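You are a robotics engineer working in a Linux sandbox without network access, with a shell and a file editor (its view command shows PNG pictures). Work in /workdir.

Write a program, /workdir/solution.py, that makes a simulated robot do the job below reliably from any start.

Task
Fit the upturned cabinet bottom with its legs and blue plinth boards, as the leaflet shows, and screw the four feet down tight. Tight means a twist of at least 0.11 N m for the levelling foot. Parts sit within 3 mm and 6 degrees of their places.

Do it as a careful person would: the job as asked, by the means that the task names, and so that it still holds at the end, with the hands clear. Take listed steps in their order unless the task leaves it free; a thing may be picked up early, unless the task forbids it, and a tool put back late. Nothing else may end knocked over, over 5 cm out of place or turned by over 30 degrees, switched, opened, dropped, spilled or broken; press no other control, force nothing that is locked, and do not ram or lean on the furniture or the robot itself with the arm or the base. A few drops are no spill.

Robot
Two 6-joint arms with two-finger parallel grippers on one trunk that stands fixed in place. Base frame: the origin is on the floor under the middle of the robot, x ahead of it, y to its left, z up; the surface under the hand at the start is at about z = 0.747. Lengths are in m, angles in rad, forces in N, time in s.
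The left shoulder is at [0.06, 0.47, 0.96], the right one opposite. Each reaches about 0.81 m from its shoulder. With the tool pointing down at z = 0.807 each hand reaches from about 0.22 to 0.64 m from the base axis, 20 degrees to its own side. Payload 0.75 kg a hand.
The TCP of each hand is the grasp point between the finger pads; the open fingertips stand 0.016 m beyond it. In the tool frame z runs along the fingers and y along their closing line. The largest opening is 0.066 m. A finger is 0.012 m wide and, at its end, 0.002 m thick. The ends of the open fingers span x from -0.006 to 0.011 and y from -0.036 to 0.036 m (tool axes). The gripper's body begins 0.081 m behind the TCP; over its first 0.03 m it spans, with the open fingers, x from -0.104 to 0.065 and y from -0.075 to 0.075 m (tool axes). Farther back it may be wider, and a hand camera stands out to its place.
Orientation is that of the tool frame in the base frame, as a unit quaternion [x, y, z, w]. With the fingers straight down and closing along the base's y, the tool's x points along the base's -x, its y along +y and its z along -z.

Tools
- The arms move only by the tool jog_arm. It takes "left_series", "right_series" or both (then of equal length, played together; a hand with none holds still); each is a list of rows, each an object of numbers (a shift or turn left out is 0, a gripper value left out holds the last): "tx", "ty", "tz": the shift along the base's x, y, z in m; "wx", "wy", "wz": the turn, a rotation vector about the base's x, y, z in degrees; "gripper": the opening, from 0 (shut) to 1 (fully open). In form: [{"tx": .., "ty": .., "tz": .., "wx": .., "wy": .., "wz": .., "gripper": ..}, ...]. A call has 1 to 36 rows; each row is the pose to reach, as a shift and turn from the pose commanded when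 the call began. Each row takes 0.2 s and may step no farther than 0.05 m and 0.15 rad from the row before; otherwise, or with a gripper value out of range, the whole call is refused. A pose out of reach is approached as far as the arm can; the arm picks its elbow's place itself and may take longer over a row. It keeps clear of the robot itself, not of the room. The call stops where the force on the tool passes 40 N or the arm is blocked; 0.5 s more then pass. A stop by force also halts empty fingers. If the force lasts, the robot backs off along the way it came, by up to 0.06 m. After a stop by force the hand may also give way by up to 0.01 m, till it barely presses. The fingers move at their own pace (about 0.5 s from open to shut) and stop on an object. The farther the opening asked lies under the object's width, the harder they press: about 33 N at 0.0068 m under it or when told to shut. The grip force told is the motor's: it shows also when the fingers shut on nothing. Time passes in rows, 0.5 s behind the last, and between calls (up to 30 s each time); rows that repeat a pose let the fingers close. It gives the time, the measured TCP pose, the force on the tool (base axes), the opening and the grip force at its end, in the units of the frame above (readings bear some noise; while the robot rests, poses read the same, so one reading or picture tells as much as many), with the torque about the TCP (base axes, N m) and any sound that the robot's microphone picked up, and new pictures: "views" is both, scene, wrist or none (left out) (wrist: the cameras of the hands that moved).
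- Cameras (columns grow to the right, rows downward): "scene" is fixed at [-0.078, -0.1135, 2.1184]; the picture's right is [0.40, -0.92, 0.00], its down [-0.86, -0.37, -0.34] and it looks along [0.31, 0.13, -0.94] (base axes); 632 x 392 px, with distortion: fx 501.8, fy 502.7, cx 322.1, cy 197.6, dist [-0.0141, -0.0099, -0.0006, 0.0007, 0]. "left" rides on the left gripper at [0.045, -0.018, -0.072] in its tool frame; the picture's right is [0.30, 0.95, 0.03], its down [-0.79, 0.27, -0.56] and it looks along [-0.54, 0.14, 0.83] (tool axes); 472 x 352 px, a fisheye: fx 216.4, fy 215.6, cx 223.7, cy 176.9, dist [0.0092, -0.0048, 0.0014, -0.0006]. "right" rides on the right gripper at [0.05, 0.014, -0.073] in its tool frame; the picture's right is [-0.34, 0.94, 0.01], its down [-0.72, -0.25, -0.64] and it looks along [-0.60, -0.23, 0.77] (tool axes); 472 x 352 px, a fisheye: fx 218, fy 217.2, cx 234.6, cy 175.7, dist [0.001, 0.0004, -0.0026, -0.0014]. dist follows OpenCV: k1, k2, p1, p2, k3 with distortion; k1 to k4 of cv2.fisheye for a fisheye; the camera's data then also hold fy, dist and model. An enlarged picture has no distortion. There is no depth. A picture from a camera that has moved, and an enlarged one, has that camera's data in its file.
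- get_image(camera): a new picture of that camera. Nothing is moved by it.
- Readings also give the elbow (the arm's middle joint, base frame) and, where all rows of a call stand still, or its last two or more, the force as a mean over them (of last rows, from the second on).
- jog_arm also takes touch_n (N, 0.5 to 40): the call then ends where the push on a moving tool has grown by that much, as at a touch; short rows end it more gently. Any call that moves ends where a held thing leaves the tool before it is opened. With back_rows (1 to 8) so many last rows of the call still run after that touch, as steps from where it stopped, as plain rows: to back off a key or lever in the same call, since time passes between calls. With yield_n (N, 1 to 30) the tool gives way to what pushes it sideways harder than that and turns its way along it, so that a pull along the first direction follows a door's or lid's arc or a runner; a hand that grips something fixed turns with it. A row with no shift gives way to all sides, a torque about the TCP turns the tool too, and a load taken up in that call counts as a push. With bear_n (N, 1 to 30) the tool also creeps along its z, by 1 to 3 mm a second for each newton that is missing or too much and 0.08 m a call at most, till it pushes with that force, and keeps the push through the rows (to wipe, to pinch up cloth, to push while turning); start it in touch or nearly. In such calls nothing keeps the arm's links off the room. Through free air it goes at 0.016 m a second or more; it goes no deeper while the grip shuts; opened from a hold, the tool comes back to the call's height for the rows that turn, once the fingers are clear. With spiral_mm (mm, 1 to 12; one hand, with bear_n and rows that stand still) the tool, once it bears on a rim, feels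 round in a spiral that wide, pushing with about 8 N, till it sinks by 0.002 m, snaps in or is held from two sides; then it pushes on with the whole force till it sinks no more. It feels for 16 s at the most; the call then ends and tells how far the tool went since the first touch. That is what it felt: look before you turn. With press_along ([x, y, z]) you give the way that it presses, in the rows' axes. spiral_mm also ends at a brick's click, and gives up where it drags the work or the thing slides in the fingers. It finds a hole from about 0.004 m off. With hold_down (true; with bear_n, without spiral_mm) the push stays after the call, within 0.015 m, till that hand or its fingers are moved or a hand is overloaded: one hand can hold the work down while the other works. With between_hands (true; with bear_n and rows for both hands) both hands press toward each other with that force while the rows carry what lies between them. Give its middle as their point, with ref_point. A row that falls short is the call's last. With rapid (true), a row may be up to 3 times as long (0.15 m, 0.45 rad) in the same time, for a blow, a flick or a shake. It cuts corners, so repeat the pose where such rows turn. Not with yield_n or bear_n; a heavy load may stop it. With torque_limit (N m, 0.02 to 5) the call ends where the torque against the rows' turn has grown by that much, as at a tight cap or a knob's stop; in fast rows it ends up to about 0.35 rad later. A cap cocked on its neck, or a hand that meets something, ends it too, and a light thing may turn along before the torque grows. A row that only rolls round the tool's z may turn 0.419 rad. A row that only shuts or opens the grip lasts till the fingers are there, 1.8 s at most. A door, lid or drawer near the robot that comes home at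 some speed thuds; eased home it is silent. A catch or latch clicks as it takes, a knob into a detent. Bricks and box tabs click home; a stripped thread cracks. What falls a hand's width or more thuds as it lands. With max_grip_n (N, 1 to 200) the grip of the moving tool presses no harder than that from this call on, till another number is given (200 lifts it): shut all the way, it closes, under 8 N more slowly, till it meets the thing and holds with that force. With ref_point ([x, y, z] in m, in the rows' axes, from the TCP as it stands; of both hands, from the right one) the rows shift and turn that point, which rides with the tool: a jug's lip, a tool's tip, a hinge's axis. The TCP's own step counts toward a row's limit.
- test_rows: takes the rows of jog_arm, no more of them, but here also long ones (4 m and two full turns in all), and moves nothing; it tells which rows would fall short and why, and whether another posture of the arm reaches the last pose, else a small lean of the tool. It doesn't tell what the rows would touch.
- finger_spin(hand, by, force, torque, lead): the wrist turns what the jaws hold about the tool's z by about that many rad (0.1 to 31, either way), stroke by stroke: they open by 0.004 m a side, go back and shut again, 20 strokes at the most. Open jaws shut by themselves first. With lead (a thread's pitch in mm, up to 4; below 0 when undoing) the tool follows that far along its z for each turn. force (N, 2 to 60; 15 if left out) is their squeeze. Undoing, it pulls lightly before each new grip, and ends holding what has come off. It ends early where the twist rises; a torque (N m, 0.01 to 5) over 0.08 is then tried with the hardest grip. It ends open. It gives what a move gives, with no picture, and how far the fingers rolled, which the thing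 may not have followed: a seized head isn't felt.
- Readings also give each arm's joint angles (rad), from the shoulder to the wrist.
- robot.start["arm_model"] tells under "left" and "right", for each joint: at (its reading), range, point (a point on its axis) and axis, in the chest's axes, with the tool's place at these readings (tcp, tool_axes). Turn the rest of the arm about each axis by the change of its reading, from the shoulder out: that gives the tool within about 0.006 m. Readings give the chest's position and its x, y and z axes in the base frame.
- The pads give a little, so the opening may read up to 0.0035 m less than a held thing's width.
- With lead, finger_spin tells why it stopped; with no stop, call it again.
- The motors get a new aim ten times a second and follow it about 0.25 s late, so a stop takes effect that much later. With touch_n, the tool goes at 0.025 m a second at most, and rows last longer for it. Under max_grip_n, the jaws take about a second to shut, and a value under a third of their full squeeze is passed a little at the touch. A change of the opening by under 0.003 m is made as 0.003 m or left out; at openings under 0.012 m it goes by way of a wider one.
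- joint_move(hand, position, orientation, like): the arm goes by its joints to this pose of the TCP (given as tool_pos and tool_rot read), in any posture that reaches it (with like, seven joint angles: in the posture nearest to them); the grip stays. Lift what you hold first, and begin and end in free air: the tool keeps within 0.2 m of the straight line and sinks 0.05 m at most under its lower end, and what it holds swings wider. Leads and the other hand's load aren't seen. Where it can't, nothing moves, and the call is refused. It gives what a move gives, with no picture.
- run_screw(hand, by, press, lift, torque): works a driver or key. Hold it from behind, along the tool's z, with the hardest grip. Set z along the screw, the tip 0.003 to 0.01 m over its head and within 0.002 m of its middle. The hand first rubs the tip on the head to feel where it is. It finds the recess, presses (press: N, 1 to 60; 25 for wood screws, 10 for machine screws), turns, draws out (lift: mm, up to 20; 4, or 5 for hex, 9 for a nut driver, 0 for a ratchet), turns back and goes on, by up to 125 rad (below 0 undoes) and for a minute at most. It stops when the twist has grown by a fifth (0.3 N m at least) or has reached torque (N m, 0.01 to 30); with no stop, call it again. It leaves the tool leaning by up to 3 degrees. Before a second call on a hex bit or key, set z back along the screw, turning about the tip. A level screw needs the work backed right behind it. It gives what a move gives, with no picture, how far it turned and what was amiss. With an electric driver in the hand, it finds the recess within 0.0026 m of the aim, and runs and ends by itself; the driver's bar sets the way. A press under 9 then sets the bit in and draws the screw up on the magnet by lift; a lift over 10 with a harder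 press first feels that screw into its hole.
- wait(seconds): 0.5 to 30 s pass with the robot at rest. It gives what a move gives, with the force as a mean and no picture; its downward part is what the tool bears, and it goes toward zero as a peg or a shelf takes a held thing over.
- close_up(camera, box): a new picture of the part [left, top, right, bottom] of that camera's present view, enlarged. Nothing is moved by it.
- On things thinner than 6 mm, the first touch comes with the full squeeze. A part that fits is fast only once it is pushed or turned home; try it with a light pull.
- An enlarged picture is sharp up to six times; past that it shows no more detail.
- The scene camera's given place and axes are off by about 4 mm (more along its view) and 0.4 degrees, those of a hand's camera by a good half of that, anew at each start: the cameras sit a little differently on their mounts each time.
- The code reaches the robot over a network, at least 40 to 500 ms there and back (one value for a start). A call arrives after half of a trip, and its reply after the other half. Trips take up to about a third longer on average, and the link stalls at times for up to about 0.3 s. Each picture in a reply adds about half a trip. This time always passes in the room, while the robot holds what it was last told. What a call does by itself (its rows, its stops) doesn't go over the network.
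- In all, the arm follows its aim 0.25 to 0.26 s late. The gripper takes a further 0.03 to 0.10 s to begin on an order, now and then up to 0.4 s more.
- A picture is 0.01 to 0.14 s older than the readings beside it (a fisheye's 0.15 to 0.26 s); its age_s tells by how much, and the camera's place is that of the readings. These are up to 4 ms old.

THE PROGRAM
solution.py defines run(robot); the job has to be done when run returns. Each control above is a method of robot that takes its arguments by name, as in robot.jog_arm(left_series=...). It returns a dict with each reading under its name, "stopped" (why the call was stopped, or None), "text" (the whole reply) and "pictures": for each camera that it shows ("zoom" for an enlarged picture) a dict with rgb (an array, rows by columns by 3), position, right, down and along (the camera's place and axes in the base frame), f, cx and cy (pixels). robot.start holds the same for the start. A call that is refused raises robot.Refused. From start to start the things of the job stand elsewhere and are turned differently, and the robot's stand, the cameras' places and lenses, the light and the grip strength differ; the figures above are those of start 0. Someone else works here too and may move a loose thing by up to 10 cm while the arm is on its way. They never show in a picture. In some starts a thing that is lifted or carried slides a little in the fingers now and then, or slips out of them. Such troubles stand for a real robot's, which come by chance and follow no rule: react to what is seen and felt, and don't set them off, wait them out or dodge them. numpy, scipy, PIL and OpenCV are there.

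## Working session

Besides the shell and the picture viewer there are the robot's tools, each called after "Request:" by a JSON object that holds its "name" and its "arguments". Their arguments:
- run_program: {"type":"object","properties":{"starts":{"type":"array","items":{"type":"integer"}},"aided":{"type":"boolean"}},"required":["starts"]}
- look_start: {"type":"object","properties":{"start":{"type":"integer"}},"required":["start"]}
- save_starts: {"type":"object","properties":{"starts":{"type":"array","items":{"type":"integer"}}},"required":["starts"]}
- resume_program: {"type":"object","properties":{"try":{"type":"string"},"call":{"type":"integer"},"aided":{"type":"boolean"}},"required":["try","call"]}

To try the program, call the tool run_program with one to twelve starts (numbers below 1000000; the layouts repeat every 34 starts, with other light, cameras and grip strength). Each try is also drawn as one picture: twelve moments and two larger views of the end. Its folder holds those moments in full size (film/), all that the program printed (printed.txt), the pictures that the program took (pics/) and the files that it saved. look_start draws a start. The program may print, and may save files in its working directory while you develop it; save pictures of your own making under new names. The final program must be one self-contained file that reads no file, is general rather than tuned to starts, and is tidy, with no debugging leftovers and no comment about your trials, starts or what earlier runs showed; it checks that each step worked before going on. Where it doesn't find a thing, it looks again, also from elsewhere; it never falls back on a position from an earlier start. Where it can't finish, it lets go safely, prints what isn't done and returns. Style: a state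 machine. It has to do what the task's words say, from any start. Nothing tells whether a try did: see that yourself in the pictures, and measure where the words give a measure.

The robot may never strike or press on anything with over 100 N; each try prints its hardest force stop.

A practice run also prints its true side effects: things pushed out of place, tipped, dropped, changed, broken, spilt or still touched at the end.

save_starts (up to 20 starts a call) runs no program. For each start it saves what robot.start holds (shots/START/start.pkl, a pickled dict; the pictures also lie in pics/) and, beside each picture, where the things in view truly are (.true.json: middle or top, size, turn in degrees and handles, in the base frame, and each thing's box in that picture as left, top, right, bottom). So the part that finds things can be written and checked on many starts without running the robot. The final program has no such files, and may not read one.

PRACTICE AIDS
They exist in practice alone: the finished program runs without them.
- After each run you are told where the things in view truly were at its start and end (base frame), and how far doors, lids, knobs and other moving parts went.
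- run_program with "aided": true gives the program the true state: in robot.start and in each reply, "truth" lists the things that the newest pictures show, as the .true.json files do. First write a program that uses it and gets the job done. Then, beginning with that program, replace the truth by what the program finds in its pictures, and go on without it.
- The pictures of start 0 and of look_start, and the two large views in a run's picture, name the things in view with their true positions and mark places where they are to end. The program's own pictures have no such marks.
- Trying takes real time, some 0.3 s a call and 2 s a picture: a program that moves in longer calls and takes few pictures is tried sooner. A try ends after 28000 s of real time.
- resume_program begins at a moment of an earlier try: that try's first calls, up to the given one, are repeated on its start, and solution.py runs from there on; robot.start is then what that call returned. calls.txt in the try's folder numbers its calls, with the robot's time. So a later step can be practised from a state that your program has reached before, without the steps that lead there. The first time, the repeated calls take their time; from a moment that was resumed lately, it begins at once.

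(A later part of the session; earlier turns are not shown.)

```bash
cd /workdir && cat ex.py solution.py dv.py devlog.py lg.py sh.py
```

```text
import sys; sys.path.insert(0,'/workdir')
import devlog,pickle,time,traceback
asm=devlog.build(); globals().update({k:v for k,v in asm.__dict__.items() if not k.startswith('__')})
from PIL import Image
np.set_printoptions(precision=2,suppress=True,linewidth=200)
exec(open('/workdir/dv.py').read().split('np.set_printoptions')[1].split('\n',1)[1])
exec('def find_panel'+open('/workdir/tmp/p1.py').read().split('def find_panel')[1].split('if __name__')[0])
U=np.array([1e3]*3+[57.3]*3)
SH=build_shapes(DIM)
PARK={'left':pose(rot(60*DEG*Z)@DOWN,[0.2,0.75,1.05]),'right':pose(rot(-60*DEG*Z)@DOWN,[0.2,-0.75,1.05])}
def transit(a,T,width=None):
    q0,q1=a.chain.angles(a.reading),a.joints(T)
    for n in range(1,200):
        qs=q0+(q1-q0)*(np.arange(n+1)/n)[:,None]; Ts=a.chain.tool(qs); d=gap(Ts[:-1],Ts[1:])
        if norm(d[:,:3]).max()<.035 and norm(d[:,3:]).max()<.125: break
    return a.follow(qs[1:],width)
class W: pass
def snap(w,name,view,items):
    Image.fromarray(overlay(view,items,z=2,g=.6)).save(f'{w.R.n:03d}_{name}.jpg',quality=88)
def landmark(w):
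    s=w.S['panel']
    for kind,T in w.fitted: s=s+w.S[kind].moved(inv(w.P)@T)
    return s
def fix(w,a,views,others=Solids(),tries=3000):
    sh=landmark(w); piv=at(w.P,sh.middle)
    cov=a.calibration.doubt(a.reading,piv)*2+covariance(.5*MM,.002)
    f=search(sh,w.P,views,cov,others,tries=tries)
    cam=w.P@inv(f.T)@a.camera
    print('   fix %.2f n=%d'%(f.score,f.count),gap(a.camera,cam,a.T[:3,3])*U)
    if f.score>.45:
        noise=np.linalg.inv(f.information-np.linalg.inv(cov)+np.diag([1e2]*6))*.5+covariance(.1*MM,.0003)
        a.calibration.update(a.reading,cam,noise,piv)
        for v in views: v.T=a.camera; v.fingers=finger_solids(a.width).moved(a.T)
    return f
def setup(robot):
    w=W(); w.R=R=devlog.Logged(robot); w.arms={h:Arm(R,h) for h in PARK}; w.fitted=[]
    for h,a in w.arms.items(): transit(a,PARK[h])
    r=R.get_image(camera='scene'); c=View(r['pictures']['scene']); w.truth=r['truth']
    q,P=find_panel(c); P=P@turn(np.pi*Z*(P[1,0]<0))
    u,v=c.project(P[:3,3]); half=.27/c.pixel_size(P[:3,3])
    z=View(R.close_up(camera='scene',box=[int(x) for x in (max(0,u-half),max(0,v-half*.62),min(632,u+half),min(392,v+half*.62))])['pictures']['zoom'])
    k=np.mean([t['size'][0] for t in w.truth if t['name'].startswith('short')])/.1299
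    w.k=k; w.S={n:s.scaled(k*MM) for n,s in SH.items()}
    f=search(w.S['panel'],P,[c],covariance([.004,.004,.02],[.005,.005,.03])); f=refine(w.S['panel'],f.T,[z],covariance([.01,.01,.03],[.004,.004,.03]),reaches=(10,8,6,4,3,2,1.5,1.5),prior=P)
    w.P=f.T; print('panel',f.score,k,w.P[:3,3],rotvec(w.P[:3,:3])/DEG)
    for h,a in w.arms.items():
        for i,(dz,spin,tilt) in enumerate(((.2,0,20),(.13,-70,10),(.15,70,0))):
            p=w.P[:3,3]+dz*Z; az=heading(p-a.chain.shoulder); p=p-.05*rot(az*Z)@X
            transit(a,pose(rot(az*Z)@rot(-tilt*DEG*Y*0)@rot(spin*DEG*Z)@DOWN,p))
            v=a.look(); f=fix(w,a,[v],tries=30000 if i==0 else 6000); snap(w,'cal',v,[(w.S['panel'],w.P)])
        print(h,a.calibration.state*1e3)
        transit(a,PARK[h])
    w.parts=[]
    for t in w.truth:
        kind=KIND[t['name']]; T=pose(rot(t['yaw']*DEG*Z),t['centre']); T=T@shift(-w.S[kind].middle)
        w.parts.append([kind,T])
    return w
def grasp_frame(T,point,yaw,tilt=0):
    return T@pose(rot(yaw*Z)@DOWN@rot(tilt*Y),point)@shift((-4*MM,0,-7*MM))
def pick(w,a,part,G,open_,size):
    kind,T=part; sh=w.S[kind]
    hover=T@G@shift(-.05*Z); high=hover.copy(); high[2,3]=max(high[2,3],.95)
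    transit(a,high,open_); a.line(hover)
    v=a.zoom(apply(T,sh.points),45)
    f=search(sh,T,[v],covariance([6*MM,6*MM,6*MM],[.02,.02,.06]))
    print('  seen %.2f'%f.score,gap(T,f.T)*U); snap(w,'see',v,[(sh,f.T)])
    T=part[1]=f.T
    a.line(T@G@shift(-.025*Z)); print('  settle',a.settle(T@G@shift(-.025*Z))*U)
    a.line(T@G,.01); print('  at',gap(a.T,T@G)*U); a.settle(T@G,within=1.2*MM,tries=1)
    a.grip(0); print('  width %.1f of %.1f'%(a.width*1e3,size*w.k),gap(a.T,T@G)*U)
    a.held=inv(a.camera)@T; a.shape=sh
    r=a.line(shift(.03*Z)@a.T,.01)
    up=a.T.copy(); up[2,3]=.95; a.line(up)
def inhand(w,a,v,wide=False):
    T=a.camera@a.held
    f=search(a.shape,T,[v],covariance([2*MM,2*MM,2*MM],[.03,.04,.03],a.T[:3,:3]) if wide else covariance(.7*MM,.015),tries=3000)
    print('   inhand %.2f n=%d'%(f.score,f.count),gap(inv(a.T)@T,inv(a.T)@f.T)*U,'tool frame',(inv(a.T)@f.T)[:3,3]*1e3)
    a.held=inv(a.camera)@f.T
def tool_for(a,goal): return goal@inv(a.held)@inv(a.calibration.bracket())
def part_pose(a): return a.camera@a.held
def aim(w,a,goal,point,wide=False):
    p=at(inv(a.T)@part_pose(a),point)
    print('  settle',a.settle(tool_for(a,goal),p)*U)
def see(w,a,goal,wide=False,name='aim'):
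    l=a.look(); v=a.zoom(np.r_[apply(goal,a.shape.points),apply(part_pose(a),a.shape.points)],40)
    inhand(w,a,v,wide); fix(w,a,[l,v],a.shape.solids.moved(part_pose(a)))
    snap(w,name,v,[(landmark(w),w.P,(0,255,0)),(a.shape,part_pose(a))])
    print('   part-goal',gap(goal,part_pose(a))*U)
def press(w,a,goal,rows=3,**k):
    r=a.jog(np.zeros((rows,6)),press_along=a.direction(-Z),**k)
    print('  press',k,'->',gap(goal,part_pose(a))*U,r['stopped'],tail(r)); return r
def tail(r): return ' | '.join(l for l in r['text'].split('\n') if not l.startswith(('left_','right_','chest','truth')))[:420]
def choose(a,part,goal,point,yaws,sym):
    best=None
    for y in yaws:
        for tilt in (0,10,-10,20,-20,30,-30):
            G=grasp_frame(np.eye(4),point,y,tilt*DEG)
            for s in sym:
                g=goal@turn(s*Z)
                sl=min(a.slack(T@G) for T in (part[1],g,shift(.1*Z)@g,shift(.1*Z)@part[1]))
                cost=abs(tilt)/30+.1*abs(a.joints(g@G)[5])+.1*abs(a.joints(part[1]@G)[5])+100*max(0,.01-sl)
                if best is None or cost<best[0]: best=(cost,G,g,tilt)
    return best
def slot(w,i,j,z=0): return w.P@shift(np.array([i*DIM['leg_x'],j*DIM['leg_y'],z])*w.k*MM)
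def put(w,kind,goal,point,yaws,sym,open_,size,depth,tip=(0,0,0)):
    opts=[(choose(a,p,goal,np.array(point)*w.k*MM,yaws,sym),a,p) for a in w.arms.values() for p in w.parts if p[0]==kind]
    (cost,G,goal,tilt),a,part=min(opts,key=lambda o:o[0][0]); print(kind,a.side,'cost',cost,'tilt',tilt,part[1][:3,3],'call',w.R.n)
    for b in w.arms.values():
        if b is not a and norm(b.T[:3,3]-PARK[b.side][:3,3])>.1: transit(b,PARK[b.side])
    pick(w,a,part,G,open_,size); w.parts=[p for p in w.parts if p is not part]
    T=tool_for(a,goal); high=T.copy(); high[2,3]=max(.95,T[2,3]+depth+.03); transit(a,high)
    a.line(tool_for(a,shift((depth+.02)*Z)@goal)); see(w,a,goal,True)
    a.line(tool_for(a,shift((depth+.005)*Z)@goal),.005); aim(w,a,shift((depth+.005)*Z)@goal,tip); see(w,a,goal)
    aim(w,a,shift((depth+.003)*Z)@goal,tip)
    return a,goal
def release(w,a,kind,goal,open_):
    a.grip(open_); a.line(a.T@shift(-.04*Z),.01); w.fitted.append((kind,goal))
    v=a.zoom(apply(goal,w.S[kind].points),60); fix(w,a,[v]); f=search(w.S[kind],goal,[v],covariance(2*MM,.03))
    print('  after %.2f'%f.score,gap(goal,f.T)*U); snap(w,'done',v,[(w.S[kind],f.T)])
    up=a.T.copy(); up[2,3]=.95; a.line(up)
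    devlog.checkpoint(w,w.R.n); print('CHECKPOINT',w.R.n)
def resume(robot,path):
    devlog.Logged.real=robot; return pickle.load(open('/workdir/runs/'+path,'rb'))
def solids_of(w,skip=None):
    s=(kit_fittings()+leaflet()).scaled(w.k*MM).moved(w.P)
    for kind,T in w.fitted+[p for p in w.parts if p is not skip]: s=s+w.S[kind].solids.moved(T)
    return s
def terrain(w,skip=None): return Terrain(solids_of(w,skip),w.P[2,3]+TABLE_Z*MM)
def loose(w,skip=None):
    s=Solids()
    for p in w.parts:
        if p is not skip: s=s+w.S[p[0]].solids.moved(p[1])
    return s
def carry(w,a,T,width=None):
    low=np.r_[hand_points(.05)[0],apply(inv(a.T)@part_pose(a),a.shape.points) if getattr(a,'held',None) is not None else np.zeros((0,3))]
    z=w.P[2,3]+.115
    up=lambda T:shift(max(0,z-apply(T,low)[:,2].min())*Z)@T
    if norm(up(a.T)-a.T).max()>.003: a.line(up(a.T),.02)
    transit(a,up(T),width)
def pick(w,a,part,G,g):
    kind,T=part; sh=w.S[kind]; a.held=None
    carry(w,a,T@G,g.opening); a.line(shift(.05*Z)@T@G)
    v=a.zoom(apply(T,sh.points),45)
    f=search(sh,T,[v],covariance([6*MM,6*MM,6*MM],[.02,.02,.06]),solids_of(w,part).near(T[:3,3],.15))
    print('  seen %.2f'%f.score,gap(T,f.T)*U); snap(w,'see',v,[(sh,f.T)])
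    T=part[1]=f.T
    print('  poise',a.poise(shift(.028*Z)@T@G,within=1.5*MM)*1e3)
    r=a.line(T@G,.008); print('  at',gap(T@G,a.T)*U,r['stopped'])
    a.grip(0); print('  width %.1f of %.1f'%(a.width*1e3,g.width*1e3),gap(T@G,a.T)*U)
    a.held=inv(a.camera)@T; a.shape=sh
    r=a.line(shift(.035*Z)@a.T,.008); assert not r['stopped'],r['stopped']
def aim(w,a,goal,point,wide=False):
    p=at(inv(a.T)@part_pose(a),point)
    print('  poise %.1f'%(1e3*a.poise(tool_for(a,goal),point=p)),gap(goal,part_pose(a))*U,'call',w.R.n)
def see(w,a,goal,wide=False,name='aim'):
    l=a.look(); v=a.zoom(np.r_[apply(goal,a.shape.points),apply(part_pose(a),a.shape.points)],40)
    inhand(w,a,v,wide); fix(w,a,[l,v],a.shape.solids.moved(part_pose(a))+loose(w))
    v.fingers=v.fingers+a.shape.solids.moved(part_pose(a)); im=overlay(v,[(landmark(w),w.P,(0,255,0))]); v.fingers=finger_solids(a.width).moved(a.T)
    im2=overlay(v,[(a.shape,part_pose(a))]); im0=overlay(v,[]); ch=(im2!=im0).any(2); im[ch]=im2[ch]; Image.fromarray(im).save(f'{w.R.n:03d}_{name}.jpg',quality=88)
    print('   part-goal',gap(goal,part_pose(a))*U)
def fetch(w,kind,goals,depth,tip=(0,0,0)):
    g=Grasps(kind,w.S[kind],w.k)
    while True:
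        t0=time.time(); opts=[]
        for p in w.parts:
            if p[0]==kind:
                te=terrain(w,p); m=plan_move(list(w.arms.values()),g,p[1],goals,te)
                if m.cost>3: m=plan_move(list(w.arms.values()),g,p[1],goals,te,resting_places(kind,w.S[kind],w.P,w.k,te,p[1][2,2]<.5))
                opts.append((m,p))
        m,part=min(opts,key=lambda o:o[0].cost); a=m.arm; goal=m.goal
        print(kind,a.side,'cost %.1f'%m.cost,'final',m.final,'lean %.0f'%(np.arccos(min(1,-(goal@m.grasp)[2,2]))/DEG),part[1][:3,3],at(inv(w.P),goal[:3,3])*1e3,'call',w.R.n,'%.1fs'%(time.time()-t0))
        assert m.cost<50
        for b in w.arms.values():
            if b is not a and norm(b.T[:3,3]-PARK[b.side][:3,3])>.1: b.held=None; carry(w,b,PARK[b.side]); 
        pick(w,a,part,m.grasp,g)
        carry(w,a,tool_for(a,goal))
        if m.final: break
        a.line(tool_for(a,shift(.03*Z)@goal)); w.parts=[p for p in w.parts if p is not part]; see(w,a,goal,True); w.parts.append(part)
        aim(w,a,shift(.006*Z)@goal,(0,0,0)); press(w,a,goal,rows=8,bear_n=2); part[1]=part_pose(a)
        a.grip(g.opening); a.held=None; a.line(shift(.04*Z)@a.T,.008)
    w.parts=[p for p in w.parts if p is not part]
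    a.line(tool_for(a,shift((depth+.02)*Z)@goal)); see(w,a,goal,True)
    aim(w,a,shift((depth+.008)*Z)@goal,tip); see(w,a,goal)
    aim(w,a,shift((depth+.003)*Z)@goal,tip)
    return a,goal,g
def release(w,a,kind,goal,open_):
    a.grip(open_); a.held=None; r=a.line(shift(.04*Z)@a.T,.008); assert not r['stopped']
    l=a.look(); v=a.zoom(apply(goal,w.S[kind].points),60); fix(w,a,[l,v],w.S[kind].solids.moved(goal)+loose(w)); f=search(w.S[kind],goal,[v],covariance(2*MM,.03),solids_of(w).near(goal[:3,3],.15))
    print('  after %.2f'%f.score,gap(goal,f.T)*U); snap(w,'done',v,[(w.S[kind],f.T)]); w.fitted.append((kind,goal))
    devlog.checkpoint(w,w.R.n); print('CHECKPOINT',w.R.n)
    assert f.score>.4 and norm(gap(goal,f.T)[:3])<.004
def variants(T,n): return np.array([T@turn(i*2*np.pi/n*Z) for i in range(n)])
def tail(r): return ' | '.join(l for l in r['text'].split('\n') if not l.startswith(('left_','right_','chest','truth','clock')) and 'joints allow' not in l)[:300]
def press(w,a,goal,rows=3,**k):
    r=a.jog(np.zeros((rows,6)),press_along=a.direction(-Z),**k)
    print('  press',k,'->',gap(goal,part_pose(a))*U,a.force,tail(r)); return r
def insert(w,a,goal,depth,force=20):
    for i in range(3):
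        press(w,a,goal,bear_n=force,spiral_mm=4)
        see(w,a,goal,name='in')
        e=gap(goal,part_pose(a))
        if e[2]<.003: break
        if e[2]>depth-.003:
            a.line(shift(.006*Z)@a.T,.004); aim(w,a,shift((depth+.003)*Z)@goal,(0,0,0))
import sys; sys.path.insert(0,'/workdir')
from ex import *
def run(robot):
    w=setup(robot)
    try:
        for p in w.parts:
            if p[0]=='long' : print(p[1][:3,3],heading(p[1][:3,0])/DEG)
        for i,j in ((-1,-1),(1,-1),(-1,1),(1,1)):
            a,goal,g=fetch(w,'socket',variants(slot(w,i,j),2),.0105)
            insert(w,a,goal,.0105)
            release(w,a,'socket',goal,g.width+.009)
        for i,j in ((-1,-1),(1,-1),(-1,1),(1,1)):
            a,goal,g=fetch(w,'leg',variants(slot(w,i,j,3),4),.022*w.k)
            insert(w,a,goal,.022*w.k)
            release(w,a,'leg',goal,g.width+.009)
    except Exception: traceback.print_exc(file=sys.stdout)
    w.R.save()
import glob,pickle,os,sys,time
_src=''.join(open(f).read() for f in sorted(glob.glob('/workdir/src/[a-z]_*.py')))
open('/workdir/tmp/_all.py','w').write(_src)
exec(compile(_src,'/workdir/tmp/_all.py','exec'))
from PIL import Image
np.set_printoptions(precision=2,suppress=True,linewidth=200)
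def load(p): return pickle.load(open(p,'rb'))
def lift(rgb,g=.6): return (255*(rgb/255.)**g).astype(np.uint8)
def overlay(view,items,z=2,others=Solids(),g=.6,crop=None):
    im=cv2.resize(lift(view.rgb,g),None,fx=z,fy=z,interpolation=cv2.INTER_CUBIC)
    for it in items:
        sh,T=it[:2]; col=it[2] if len(it)>2 else (255,0,0)
        e=sh.edges[seen_edges(sh,T,view.eye,others+view.fingers)]
        uv=view.project(apply(T,e[:,:3]))
        for u,v in uv[view.usable(uv)]:
            cv2.circle(im,(int((u+.5)*z*4-2),int((v+.5)*z*4-2)),4,col,-1,cv2.LINE_AA,2)
    if crop is not None:
        u,v=view.project(crop[0]); r=crop[1]
        im=cv2.getRectSubPix(im,(2*r,2*r),(float((u+.5)*z),float((v+.5)*z)))
    return im
def sheet(ims,cols,path='/workdir/tmp/m.png',scale=1):
    w=max(i.shape[1] for i in ims);h=max(i.shape[0] for i in ims)
    W=Image.new('RGB',(w*cols,h*((len(ims)+cols-1)//cols)))
    for i,im in enumerate(ims): W.paste(Image.fromarray(im),((i%cols)*w,(i//cols)*h))
    if scale!=1: W=W.resize((int(W.width*scale),int(W.height*scale)),Image.LANCZOS)
    W.save(path)
KIND={'leg socket':'socket','square leg':'leg','levelling foot':'foot','long plinth board':'long','short plinth board':'short'}
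import pickle,glob,sys,types,os,time
def build():
    src=''.join(open(f).read() for f in sorted(glob.glob('/workdir/src/[a-z]_*.py')))
    open('asm_src.py','w').write(src)
    m=types.ModuleType('asm'); sys.modules['asm']=m
    exec(compile(src,os.path.abspath('asm_src.py'),'exec'),m.__dict__); return m
class Logged:
    """robot wrapper: counts calls, keeps replies, survives pickling"""
    real=None
    def __init__(s,robot): Logged.real=robot; s.start=robot.start; s.Refused=robot.Refused; s.n=0; s.log=[]; s.truth=robot.start.get('truth')
    def __getstate__(s): return {'n':s.n}
    def __setstate__(s,d): s.__dict__.update(d); s.log=[]; s.start=Logged.real.start if Logged.real else None; s.Refused=Logged.real.Refused if Logged.real else Exception; s.truth=None
    def __getattr__(s,name):
        if name.startswith('__'): raise AttributeError(name)
        def f(**k):
            r=getattr(Logged.real,name)(**k); s.n+=1
            s.log.append((s.n,name,k,r)); s.truth=r.get('truth',s.truth)
            return r
        return f
    def save(s): pickle.dump(s.log,open('log.pkl','wb'))
def checkpoint(obj,n): pickle.dump(obj,open(f'ck{n}.pkl','wb'))
import sys,pickle,glob,numpy as np
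np.set_printoptions(precision=1,suppress=True,linewidth=220)
d=glob.glob('/workdir/runs/'+sys.argv[1]+'*')[0]; L=pickle.load(open(d+'/log.pkl','rb'))
a,b=int(sys.argv[2]),int(sys.argv[3]); h='right'
for n,name,k,r in L:
    if 'left_series' in k or k.get('hand')=='left': h='left'
    if 'right_series' in k or k.get('hand')=='right': h='right'
    if not a<=n<=b: continue
    if h+'_tool_pos' not in r: print(n,name,k); continue
    rows=k.get(h+'_series',[{}]); l=rows[-1]
    ex=[t for t in r['text'].split('\n') if not t.startswith(('left_','right_','chest','truth','clock')) and 'joints allow' not in t]
    print(n,h[0],len(rows),np.array([l.get(c,0)*(1e3 if c[0]=='t' else 1) for c in('tx','ty','tz','wx','wy','wz')]),{x:y for x,y in k.items() if x not in(h+'_series','press_along')} or '','pos',np.array(r[h+'_tool_pos'])*1e3,'F',np.array(r[h+'_force']),'M',r[h+'_torque'],'w %.1f %.0fN'%(r[h+'_gripper_width']*1e3,r[h+'_finger_force']),' | '.join(ex)[:230])
import sys,glob
from PIL import Image,ImageDraw
d=glob.glob('/workdir/runs/'+sys.argv[1]+'*')[0]; cols=int(sys.argv[2]); size=int(sys.argv[3])
fs=[f for p in sys.argv[4:] for f in sorted(glob.glob(d+'/'+p+'*'))if f[-3:] in('jpg','png')]
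W=Image.new('RGB',(size*cols,size*((len(fs)+cols-1)//cols)))
for i,f in enumerate(fs):
    im=Image.open(f).convert('RGB'); s=size/max(im.size); im=im.resize((int(im.width*s),int(im.height*s)),Image.LANCZOS); ImageDraw.Draw(im).text((3,3),f.split('/')[-1],fill=(255,255,0)); W.paste(im,(i%cols*size,i//cols*size))
W.save('/workdir/tmp/m.png')
```

```bash
cd /workdir && ls runs/011_start25 | head -100 && python3 lg.py 011 172 204; cat tmp/p1.py; tail -50 runs/011_start25/printed.txt
```

```text
006_cal.jpg
008_cal.jpg
010_cal.jpg
013_cal.jpg
015_cal.jpg
017_cal.jpg
022_see.jpg
031_aim.jpg
034_aim.jpg
040_in.jpg
044_done.jpg
049_see.jpg
060_aim.jpg
063_aim.jpg
067_in.jpg
071_done.jpg
076_see.jpg
085_aim.jpg
088_aim.jpg
092_in.jpg
096_done.jpg
101_see.jpg
111_aim.jpg
116_aim.jpg
120_in.jpg
124_done.jpg
129_see.jpg
138_aim.jpg
142_aim.jpg
146_in.jpg
150_done.jpg
156_see.jpg
165_aim.jpg
169_aim.jpg
175_in.jpg
179_done.jpg
184_see.jpg
193_aim.jpg
196_aim.jpg
200_in.jpg
204_done.jpg
asm_src.py
calls.txt
ck124.pkl
ck150.pkl
ck179.pkl
ck204.pkl
ck44.pkl
ck71.pkl
ck96.pkl
film
film.png
log.pkl
pics
printed.txt
solution.py
172 l 6 [-0.4  1.2 -0.4  0.2  0.1  0. ]  pos [436.5  91.9 864.5] F [ 1.6 -0.4  2. ] M [0.0, 0.11, -0.04] w 23.2 33N 
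173 l 3 [0. 0. 0. 0. 0. 0.] {'bear_n': 20, 'spiral_mm': 4} pos [433.8  93.8 841.7] F [ 5.9 -7.6  3.7] M [0.07, 0.11, 0.04] w 23.2 33N the left tool went since the first touch: [-0.0026, 0.0017, -0.0208] | stopped in row 3 (left hand): it sank and bears again, or is held from two sides; the commanded pose is now the measured one
174 get_image {'camera': 'left'}
175 close_up {'camera': 'left', 'box': [134, 76, 307, 249]}
176 l 2 [0. 0. 0. 0. 0. 0.]  pos [434.3  93.5 840.6] F [ 5.5 -6.1  0.2] M [0.06, 0.01, 0.0] w 33.3 0N 
177 l 6 [ 5.3 -3.8 62.3 -2.4 -2.  -0.2]  pos [436.7  90.2 890.7] F [ 0.4 -2.1 -4.3] M [-0.08, -0.02, 0.04] w 33.3 0N 
178 get_image {'camera': 'left'}
179 close_up {'camera': 'left', 'box': [121, 43, 296, 219]}
180 l 2 [ 0.4  1.4 23.   0.1 -0.2  0.1]  pos [437.   89.8 913.4] F [ 0.5 -1.6 -3.6] M [-0.08, -0.02, 0.07] w 33.3 0N 
181 l 31 [-249.1  662.3  130.    -9.8  -14.   154.6]  pos [ 194.7  751.3 1063.6] F [2.6 5.  2.7] M [-0.03, 0.06, -0.04] w 33.3 0N 
182 r 26 [ 135.2  625.7 -150.2   -1.7    2.8  147.7]  pos [ 319.3 -126.2  906.5] F [-3.3 -5.6 -0.4] M [0.03, 0.02, -0.04] w 40.0 0N 
183 r 2 [ -6.6  -2.9 -25.4  -0.5   0.4  -1.2]  pos [ 314.7 -126.9  887.2] F [1.1 0.3 3. ] M [-0.05, 0.05, 0.04] w 40.0 0N 
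184 close_up {'camera': 'right', 'box': [145, 32, 302, 189]}
185 r 7 [ -0.8  -1.8 -34.5   0.4   0.2   0.2]  pos [ 313.4 -129.2  853.1] F [1.2 0.7 3.3] M [-0.08, 0.02, 0.1] w 40.0 0N 
186 r 4 [  0.9   0.4 -28.6  -0.4  -0.    1.4]  pos [ 314.  -129.6  823.5] F [1.  0.8 2.9] M [-0.07, 0.05, -0.08] w 40.0 0N 
187 r 2 [0. 0. 0. 0. 0. 0.]  pos [ 313.2 -129.4  822.5] F [-1.4 -1.2  3.4] M [0.06, -0.1, -0.06] w 23.0 33N 
188 r 5 [ 3.6  4.6 47.4  1.4 -1.  -0.1]  pos [ 312.3 -129.   857.3] F [-0.2  0.3 -3.9] M [0.06, -0.09, -0.05] w 23.0 33N 
189 r 5 [-0.1 -4.8 93.1 -0.2 -0.2 -1.1]  pos [ 313.7 -129.   948.9] F [-0.2  0.4 -4.5] M [0.08, -0.04, 0.03] w 23.0 33N 
190 r 4 [ 40.3 110.9  -4.8  -0.5   0.4  -1.9]  pos [357.1 -20.3 951.8] F [ -6.3 -10.8  -2.2] M [0.06, -0.03, 0.08] w 23.0 33N 
191 r 4 [ -1.6   0.3 -77.4  -0.5   0.5   1.7]  pos [357.  -18.5 881. ] F [0.9 1.5 1.3] M [-0.12, -0.04, -0.05] w 23.0 32N 
192 get_image {'camera': 'right'}
193 close_up {'camera': 'right', 'box': [116, 39, 322, 246]}
194 r 6 [ -4.3   1.5 -14.1   0.   -1.7  -0.7]  pos [353.5 -17.5 865.4] F [1.3 1.4 3. ] M [-0.09, 0.01, 0.06] w 23.0 33N 
195 get_image {'camera': 'right'}
196 close_up {'camera': 'right', 'box': [116, 46, 318, 247]}
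197 r 6 [-1.2  0.8 -4.1  0.2 -0.   0.3]  pos [352.4 -16.6 861.4] F [1.5 1.2 2.8] M [-0.1, 0.04, 0.07] w 23.0 33N 
198 r 3 [0. 0. 0. 0. 0. 0.] {'bear_n': 20, 'spiral_mm': 4} pos [349.6 -13.9 839. ] F [7.4 4.  8.7] M [-0.05, -0.05, 0.19] w 23.0 33N the right tool went since the first touch: [-0.0014, 0.0012, -0.0001]
199 get_image {'camera': 'right'}
200 close_up {'camera': 'right', 'box': [115, 53, 310, 247]}
201 r 2 [0. 0. 0. 0. 0. 0.]  pos [339.1 -10.  836. ] F [ 2.1 -0.9  3.7] M [0.02, -0.16, 0.07] w 33.3 1N 
202 r 5 [-5.8  8.5 60.8  2.2 -0.8  0.5]  pos [321.4  -1.8 875.2] F [ 0.6  0.8 -3.9] M [0.05, -0.02, -0.05] w 33.0 0N 
203 get_image {'camera': 'right'}
204 close_up {'camera': 'right', 'box': [72, 20, 269, 217]}
exec(open('/workdir/dv.py').read())
SH=build_shapes(DIM)
def find_panel(view,z=0.772,k=0.96):
    pitch=2*MM
    gx,gy=np.meshgrid(np.arange(0.1,0.9,pitch),np.arange(-0.5,0.7,pitch),indexing='ij')
    pts=np.stack([gx,gy,z+0*gx],-1)
    top=view.sample(view.rgb.astype(np.float32),view.project(pts))
    white=top.min(-1)-0.5*(top.max(-1)-top.min(-1))
    spots=cv2.morphologyEx(top.mean(-1),cv2.MORPH_BLACKHAT,np.ones((7,7)))/(cv2.morphologyEx(top.mean(-1),cv2.MORPH_CLOSE,np.ones((7,7)))+30)
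    spots=cv2.GaussianBlur(cv2.dilate(spots,np.ones((3,3))),(0,0),1)
    o=np.stack(np.meshgrid(*[np.arange(-90,91)*2.0/k]*2,indexing='ij'),-1)
    best=(-9,)
    for yaw in np.arange(0,180,2)*DEG:
        p=o@rot(yaw*Z)[:2,:2]
        d=np.maximum(abs(p[...,0])-DIM['panel_x'],abs(p[...,1])-DIM['panel_y'])
        hole=np.hypot(abs(abs(p[...,0])-DIM['leg_x'])-DIM['dowel_x'],abs(p[...,1])-DIM['leg_y'])<2.5
        a,b=(d<-3)&(d>-14),(d>3)&(d<12)
        s=cv2.filter2D(np.log(np.maximum(white,0)+30),-1,(a/a.sum()-b/b.sum()).astype(np.float32))
        inner=(d<-8)
        s=np.minimum(s,.5)+3*cv2.filter2D(spots,-1,(hole/hole.sum()-3*inner/inner.sum()).astype(np.float32))
        i=np.unravel_index(s.argmax(),s.shape)
        best=max(best,(s[i],yaw,tuple(pts[i])))
    return best[0],pose(rot(best[1]*Z),best[2])
if __name__=='__main__':
  for s in (8,15,25):
    L=load(f'runs/008_start{s}/log.pkl')
    pic=lambda e:View(list(e[3]['pictures'].values())[0])
    sc=[pic(e) for e in L if e[1]=='scene'][0]; tiles=[pic(e) for e in L if e[1]=='tile']
    tr=[e for e in L if e[1]=='scene'][0][3]['truth']
    t0=time.time();q,P=find_panel(sc); print(q,P[:3,3],heading(P[:3,0])/DEG,time.time()-t0)
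    k=np.mean([t['size'][0] for t in tr if t['name'].startswith('long')])/.2535
    sh=SH['panel'].scaled(k*MM)
    f=search(sh,P,[sc],[.004,.004,.02,.005,.005,.03]); f=refine(sh,f.T,tiles,[.01,.01,.03,.02,.02,.03],reaches=(10,8,6,4,3,2,1.5,1.5))
    print(k,f.score,f.T[:3,3]*1000,rotvec(f.T[:3,:3])/DEG, f.T[:3,2]/DEG)
    P=f.T
    out=[]
    for e in L:
        if e[1] in('left','right'):
            v=pic(e); h=e[1]
            g=search(sh,P,[v],[.008,.008,.008,.04,.04,.04])
            Tr=e[3]['T'][h]
            true=P@inv(g.T)@Tr
            out.append((h,Tr,true,g.score,g.count,g.information,g.T,e[3]['cmd'][h]))
            print(h,'%.2f %d'%(g.score,g.count),Tr[:3,3],gap(Tr,true)*[1e3,1e3,1e3,57.3,57.3,57.3])
    pickle.dump((P,k,out),open(f'tmp/cal{s}.pkl','wb'))
  after 0.82 [-1.23  0.26 -0.05 -0.47 -0.54 -0.12]
CHECKPOINT 150
leg left cost 1.2 final True lean 15 [ 0.26 -0.14  0.77] [ 69.86 -35.54   2.79] call 150 1.9s
  seen 0.70 [ -1.26   0.2  -11.39  -0.11  -0.09  -1.5 ]
  poise 1.1245687929159556
  at [ 0.6  -0.15  2.19  0.11 -0.23  0.01] None
  width 23.0 of 24.0 [ 0.5  -0.36  2.11 -0.05 -0.09 -0.17]
   inhand 0.81 n=92 [ 1.64 -0.17  1.48  0.29  1.63  0.33] tool frame [-8.29  0.43 59.01]
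   fix 0.62 n=815 [ 3.76 -2.49  1.03 -0.39 -0.78  0.37]
   part-goal [ 4.35 -0.45 39.6   1.54 -0.51  0.22]
  poise 0.9 [-0.36  0.84  0.06  0.03  0.2  -0.31] call 167
   inhand 0.84 n=87 [-0.02  0.    0.08 -0.    0.04 -0.02] tool frame [-8.15  0.91 57.64]
   fix 0.64 n=780 [ 0.95 -0.31  0.27 -0.09 -0.07  0.25]
   part-goal [ 0.17  0.51 28.68  0.1   0.18 -0.08]
  poise 1.2 [ 1.19 -0.33  0.82 -0.08 -0.11 -0.31] call 172
  press {'bear_n': 20, 'spiral_mm': 4} -> [-1.03  1.53  1.33 -0.28 -0.94  0.3 ] [ 5.9 -7.6  3.7] the left tool went since the first touch: [-0.0026, 0.0017, -0.0208] | stopped in row 3 (left hand): it sank and bears again, or is held from two sides; the commanded pose is now the measured one
   inhand 0.66 n=86 [-0.01 -0.02 -0.04  0.12  0.03 -0.09] tool frame [-8.15  0.94 57.43]
   fix 0.59 n=660 [ 1.13 -0.94  0.06 -0.2  -0.18  0.14]
   part-goal [ 0.01  0.47  1.52 -0.46 -1.08  0.51]
   fix 0.66 n=934 [ 0.53 -0.19 -0.19  0.03  0.04  0.1 ]
  after 0.68 [-0.45  0.33  0.45 -0.35 -0.22  0.1 ]
CHECKPOINT 179
leg right cost 0.0 final True lean 0 [ 0.32 -0.14  0.77] [-69.86  35.54   2.79] call 179 0.2s
  seen 0.88 [  0.52  -3.92 -11.08  -0.2   -0.25  -0.06]
  poise 1.1433271972459673
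  at [-0.03 -1.26 -0.72 -0.25 -0.07  0.2 ] None
  width 23.0 of 24.0 [-0.83 -1.05 -1.68 -0.39  0.1   0.53]
   inhand 0.80 n=141 [-0.66  1.33 -0.79 -2.24 -0.11  0.13] tool frame [ 1.85  0.55 54.85]
   fix 0.66 n=1410 [ 3.25 -1.58 -0.46 -0.18 -0.35  0.24]
   part-goal [ 3.18 -0.7  43.51  0.23  1.76  0.16]
  poise 0.7 [ 0.58 -0.35 -0.7  -0.15 -0.01 -0.43] call 194
   inhand 0.83 n=142 [ 0.1   0.12 -0.01 -0.13  0.03 -0.1 ] tool frame [ 2.15  0.49 54.89]
   fix 0.65 n=1371 [ 1.09 -0.55 -0.49 -0.07 -0.02 -0.02]
   part-goal [ 1.73 -1.23 27.36 -0.27 -0.01 -0.37]
  poise 0.5 [ 0.3   0.39 -0.13  0.23 -0.   -0.01] call 197
  press {'bear_n': 20, 'spiral_mm': 4} -> [-1.85  2.84  0.94  0.24 -0.99 -2.35] [7.4 4.  8.7] the right tool went since the first touch: [-0.0014, 0.0012, -0.0001]
   inhand 0.60 n=141 [ 0.08 -0.27 -0.11  0.4   0.21 -0.23] tool frame [ 2.24  0.22 55.05]
   fix 0.63 n=1074 [ 0.54 -1.56 -0.98 -0.18  0.07 -0.01]
   part-goal [-0.44  0.86  0.27 -0.31 -1.41 -2.32]
   fix 0.60 n=1469 [-0.08 -0.24 -0.09  0.03  0.09  0.19]
  after 0.12 [-1.08  0.04 -0.83  0.07 -0.52 -0.12]
CHECKPOINT 204
Traceback (most recent call last):
  File "solution.py", line 15, in run
    release(w,a,'leg',goal,g.width+.009)
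    ~~~~~~~^^^^^^^^^^^^^^^^^^^^^^^^^^^^^
  File "/workdir/ex.py", line 191, in release
    assert f.score>.4 and norm(gap(goal,f.T)[:3])<.004
           ^^^^^^^^^^^^^^^^^^^^^^^^^^^^^^^^^^^^^^^^^^^
AssertionError
```

View /workdir/start0/pics/000_scene.png

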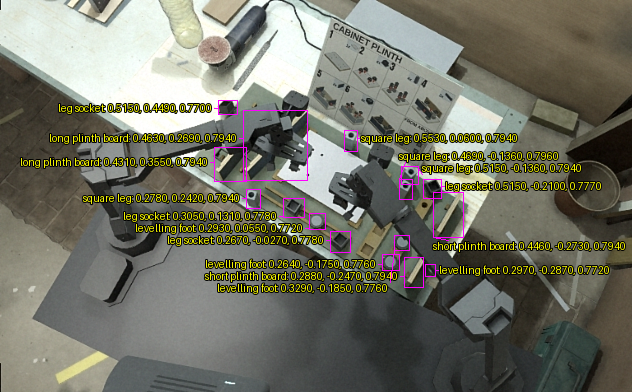

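```bash
cd /workdir && python3 sh.py 011 3 520 196_ 200_ 204_ && python3 lg.py 011 30 48 && python3 lg.py 011 62 70 && python3 lg.py 011 88 95 && python3 lg.py 011 116 123 && python3 lg.py 011 142 149
```

```text
30 get_image {'camera': 'right'}
31 close_up {'camera': 'right', 'box': [114, 35, 314, 234]}
32 r 6 [ -1.8   0.6 -15.5  -0.7   0.8  -0.7]  pos [427.4 -23.3 820.2] F [0.8 0.6 2.7] M [-0.07, 0.0, 0.05] w 30.2 33N 
33 get_image {'camera': 'right'}
34 close_up {'camera': 'right', 'box': [121, 42, 313, 235]}
35 r 6 [ 0.6 -0.5 -4.9 -0.2  0.3  0.4]  pos [429.2 -23.1 816.1] F [1.3 1.3 2.8] M [-0.08, 0.01, 0.11] w 30.2 33N 
36 r 6 [-0.7 -0.6 -0.5  0.1 -0.  -0.1]  pos [427.3 -25.2 813.3] F [-0.6 -2.1  1.2] M [-0.1, 0.0, 0.07] w 30.2 32N 
37 r 6 [ 0.7  0.8  1.4  0.1 -0.3  0.2]  pos [428.5 -23.1 818. ] F [2.4 1.2 1.8] M [-0.11, 0.03, 0.07] w 30.2 33N 
38 r 3 [0. 0. 0. 0. 0. 0.] {'bear_n': 20, 'spiral_mm': 4} pos [426.8 -23.2 803.4] F [5.8 5.5 3. ] M [-0.14, 0.06, 0.0] w 30.2 33N the right tool went since the first touch: [-0.0022, -0.0011, -0.0094] | stopped in row 3 (right hand): it sank and bears again, or is held from two sides; the commanded pose is now the measured one
39 get_image {'camera': 'right'}
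40 close_up {'camera': 'right', 'box': [123, 50, 309, 235]}
41 r 2 [0. 0. 0. 0. 0. 0.]  pos [427.3 -23.3 800.7] F [ 7.3  8.3 -0.4] M [-0.01, 0.09, 0.06] w 40.3 0N 
42 r 6 [ 5.9  5.4 63.9  2.5 -2.1 -0.3]  pos [430.3 -19.  853.1] F [-0.4  0.2 -3.4] M [0.02, -0.09, -0.05] w 40.3 0N 
43 get_image {'camera': 'right'}
44 close_up {'camera': 'right', 'box': [125, 0, 318, 192]}
45 r 3 [-0.7 -2.6 59.7  0.2 -0.2 -1. ]  pos [431.5 -18.4 915.9] F [-0.9 -1.5 -3.1] M [0.01, -0.02, 0.06] w 40.3 0N 
46 r 35 [-244.8 -733.8  123.4    3.1    1.8 -144.6]  pos [ 194.1 -749.6 1058. ] F [ 3.2 -5.2  2.6] M [0.09, 0.07, 0.08] w 40.3 0N 
47 l 24 [  89.1 -595.  -152.5   -0.9    1.1 -103.9]  pos [284.8 157.5 904.7] F [0.3 1.  2.3] M [0.01, -0.01, -0.06] w 47.0 0N 
48 l 3 [  0.1  -1.7 -45.5  -0.3  -0.8  -0.4]  pos [285.1 156.  860.9] F [1.9 0.6 3. ] M [0.0, 0.06, -0.02] w 47.0 0N 
62 get_image {'camera': 'left'}
63 close_up {'camera': 'left', 'box': [121, 48, 320, 246]}
64 l 6 [-0.5  0.1 -4.6  0.   0.1 -0.2]  pos [438.8  91.9 816.8] F [ 1.3 -1.8  2.1] M [0.09, -0.01, 0.06] w 30.2 33N 
65 l 3 [0. 0. 0. 0. 0. 0.] {'bear_n': 20, 'spiral_mm': 4} pos [439.4  90.8 802.7] F [ 6.3 -5.9 11.4] M [0.3, -0.18, -0.02] w 30.2 33N the left tool went since the first touch: [0.001, -0.0004, -0.0005]
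66 get_image {'camera': 'left'}
67 close_up {'camera': 'left', 'box': [122, 51, 317, 246]}
68 l 2 [0. 0. 0. 0. 0. 0.]  pos [440.   90.1 802.8] F [ 3.3 -4.4 -1.2] M [0.04, -0.02, 0.04] w 40.3 0N 
69 l 6 [ 6.5 -5.6 63.8 -2.2 -2.3  0.4]  pos [434.7  92.9 840.4] F [ 3.3 -3.4 -4.4] M [-0.05, -0.03, -0.05] w 40.3 0N 
70 get_image {'camera': 'left'}
88 close_up {'camera': 'right', 'box': [122, 42, 314, 234]}
89 r 6 [ 0.5 -0.1 -3.8 -0.3  0.1  0.3]  pos [357.3 -17.1 817.8] F [-0.7 -1.2  1.1] M [0.08, -0.11, 0.1] w 30.2 33N 
90 r 3 [0. 0. 0. 0. 0. 0.] {'bear_n': 20, 'spiral_mm': 4} pos [355.6 -14.7 805.7] F [ 4.1 -7.8  9.5] M [-0.26, -0.15, -0.15] w 30.2 33N the right tool went since the first touch: [-0.0016, 0.0005, -0.0002]
91 get_image {'camera': 'right'}
92 close_up {'camera': 'right', 'box': [123, 49, 308, 234]}
93 r 2 [0. 0. 0. 0. 0. 0.]  pos [349.2  -8.7 803.2] F [ 4.4 -5.3  5.8] M [-0.16, -0.09, -0.12] w 41.0 2N 
94 r 6 [-1.2 11.9 61.8  3.  -1.4  0.8]  pos [317.7  14.  842.6] F [-0.3 -0.2 -3.2] M [0.04, -0.07, 0.01] w 40.3 0N 
95 get_image {'camera': 'right'}
116 close_up {'camera': 'left', 'box': [120, 49, 319, 248]}
117 l 6 [ 0.9  0.1 -4.  -0.1 -0.1  0. ]  pos [365.4 101.8 816.7] F [-1.1  0.1  2.5] M [0.07, 0.1, 0.12] w 30.2 33N 
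118 l 3 [0. 0. 0. 0. 0. 0.] {'bear_n': 20, 'spiral_mm': 4} pos [364.  101.9 803. ] F [-0.3 -0.8  3. ] M [0.22, -0.15, 0.06] w 30.2 33N the left tool went since the first touch: [-0.0021, 0.0008, -0.0099] | stopped in row 3 (left hand): it sank and bears again, or is held from two sides; the commanded pose is now the measured one
119 get_image {'camera': 'left'}
120 close_up {'camera': 'left', 'box': [124, 57, 315, 249]}
121 l 2 [0. 0. 0. 0. 0. 0.]  pos [365.  100.6 802.5] F [ 3.  -2.3 -0.7] M [0.09, 0.07, 0.03] w 40.3 0N 
122 l 6 [ 8.7 -6.  59.1 -2.4 -2.2  0.6]  pos [368.6  97.6 851.1] F [ 0.2 -0.8 -4.1] M [-0.1, -0.04, -0.05] w 40.3 0N 
123 get_image {'camera': 'left'}
142 close_up {'camera': 'right', 'box': [118, 42, 318, 242]}
143 r 6 [-1.1  0.4 -6.5 -0.   0.1  0.1]  pos [424.7 -24.5 864.9] F [1.9 2.  2.1] M [-0.1, 0.03, 0.06] w 23.0 33N 
144 r 3 [0. 0. 0. 0. 0. 0.] {'bear_n': 20, 'spiral_mm': 4} pos [420.7 -24.2 840.9] F [2.1 3.3 3.7] M [-0.11, 0.06, -0.01] w 23.0 34N the right tool went since the first touch: [-0.0038, 0.0, -0.0207] | stopped in row 3 (right hand): it sank and bears again, or is held from two sides; the commanded pose is now the measured one
145 get_image {'camera': 'right'}
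146 close_up {'camera': 'right', 'box': [119, 53, 309, 242]}
147 r 2 [0. 0. 0. 0. 0. 0.]  pos [420.8 -22.8 840. ] F [ 4.7  6.6 -0.8] M [-0.13, 0.04, -0.04] w 33.0 0N 
148 r 6 [ 4.4  5.5 65.4  2.8 -2.1 -0.4]  pos [424.1 -19.6 892.4] F [-0.3 -0.5 -3.7] M [0.06, -0.09, 0.02] w 33.0 0N 
149 get_image {'camera': 'right'}
```

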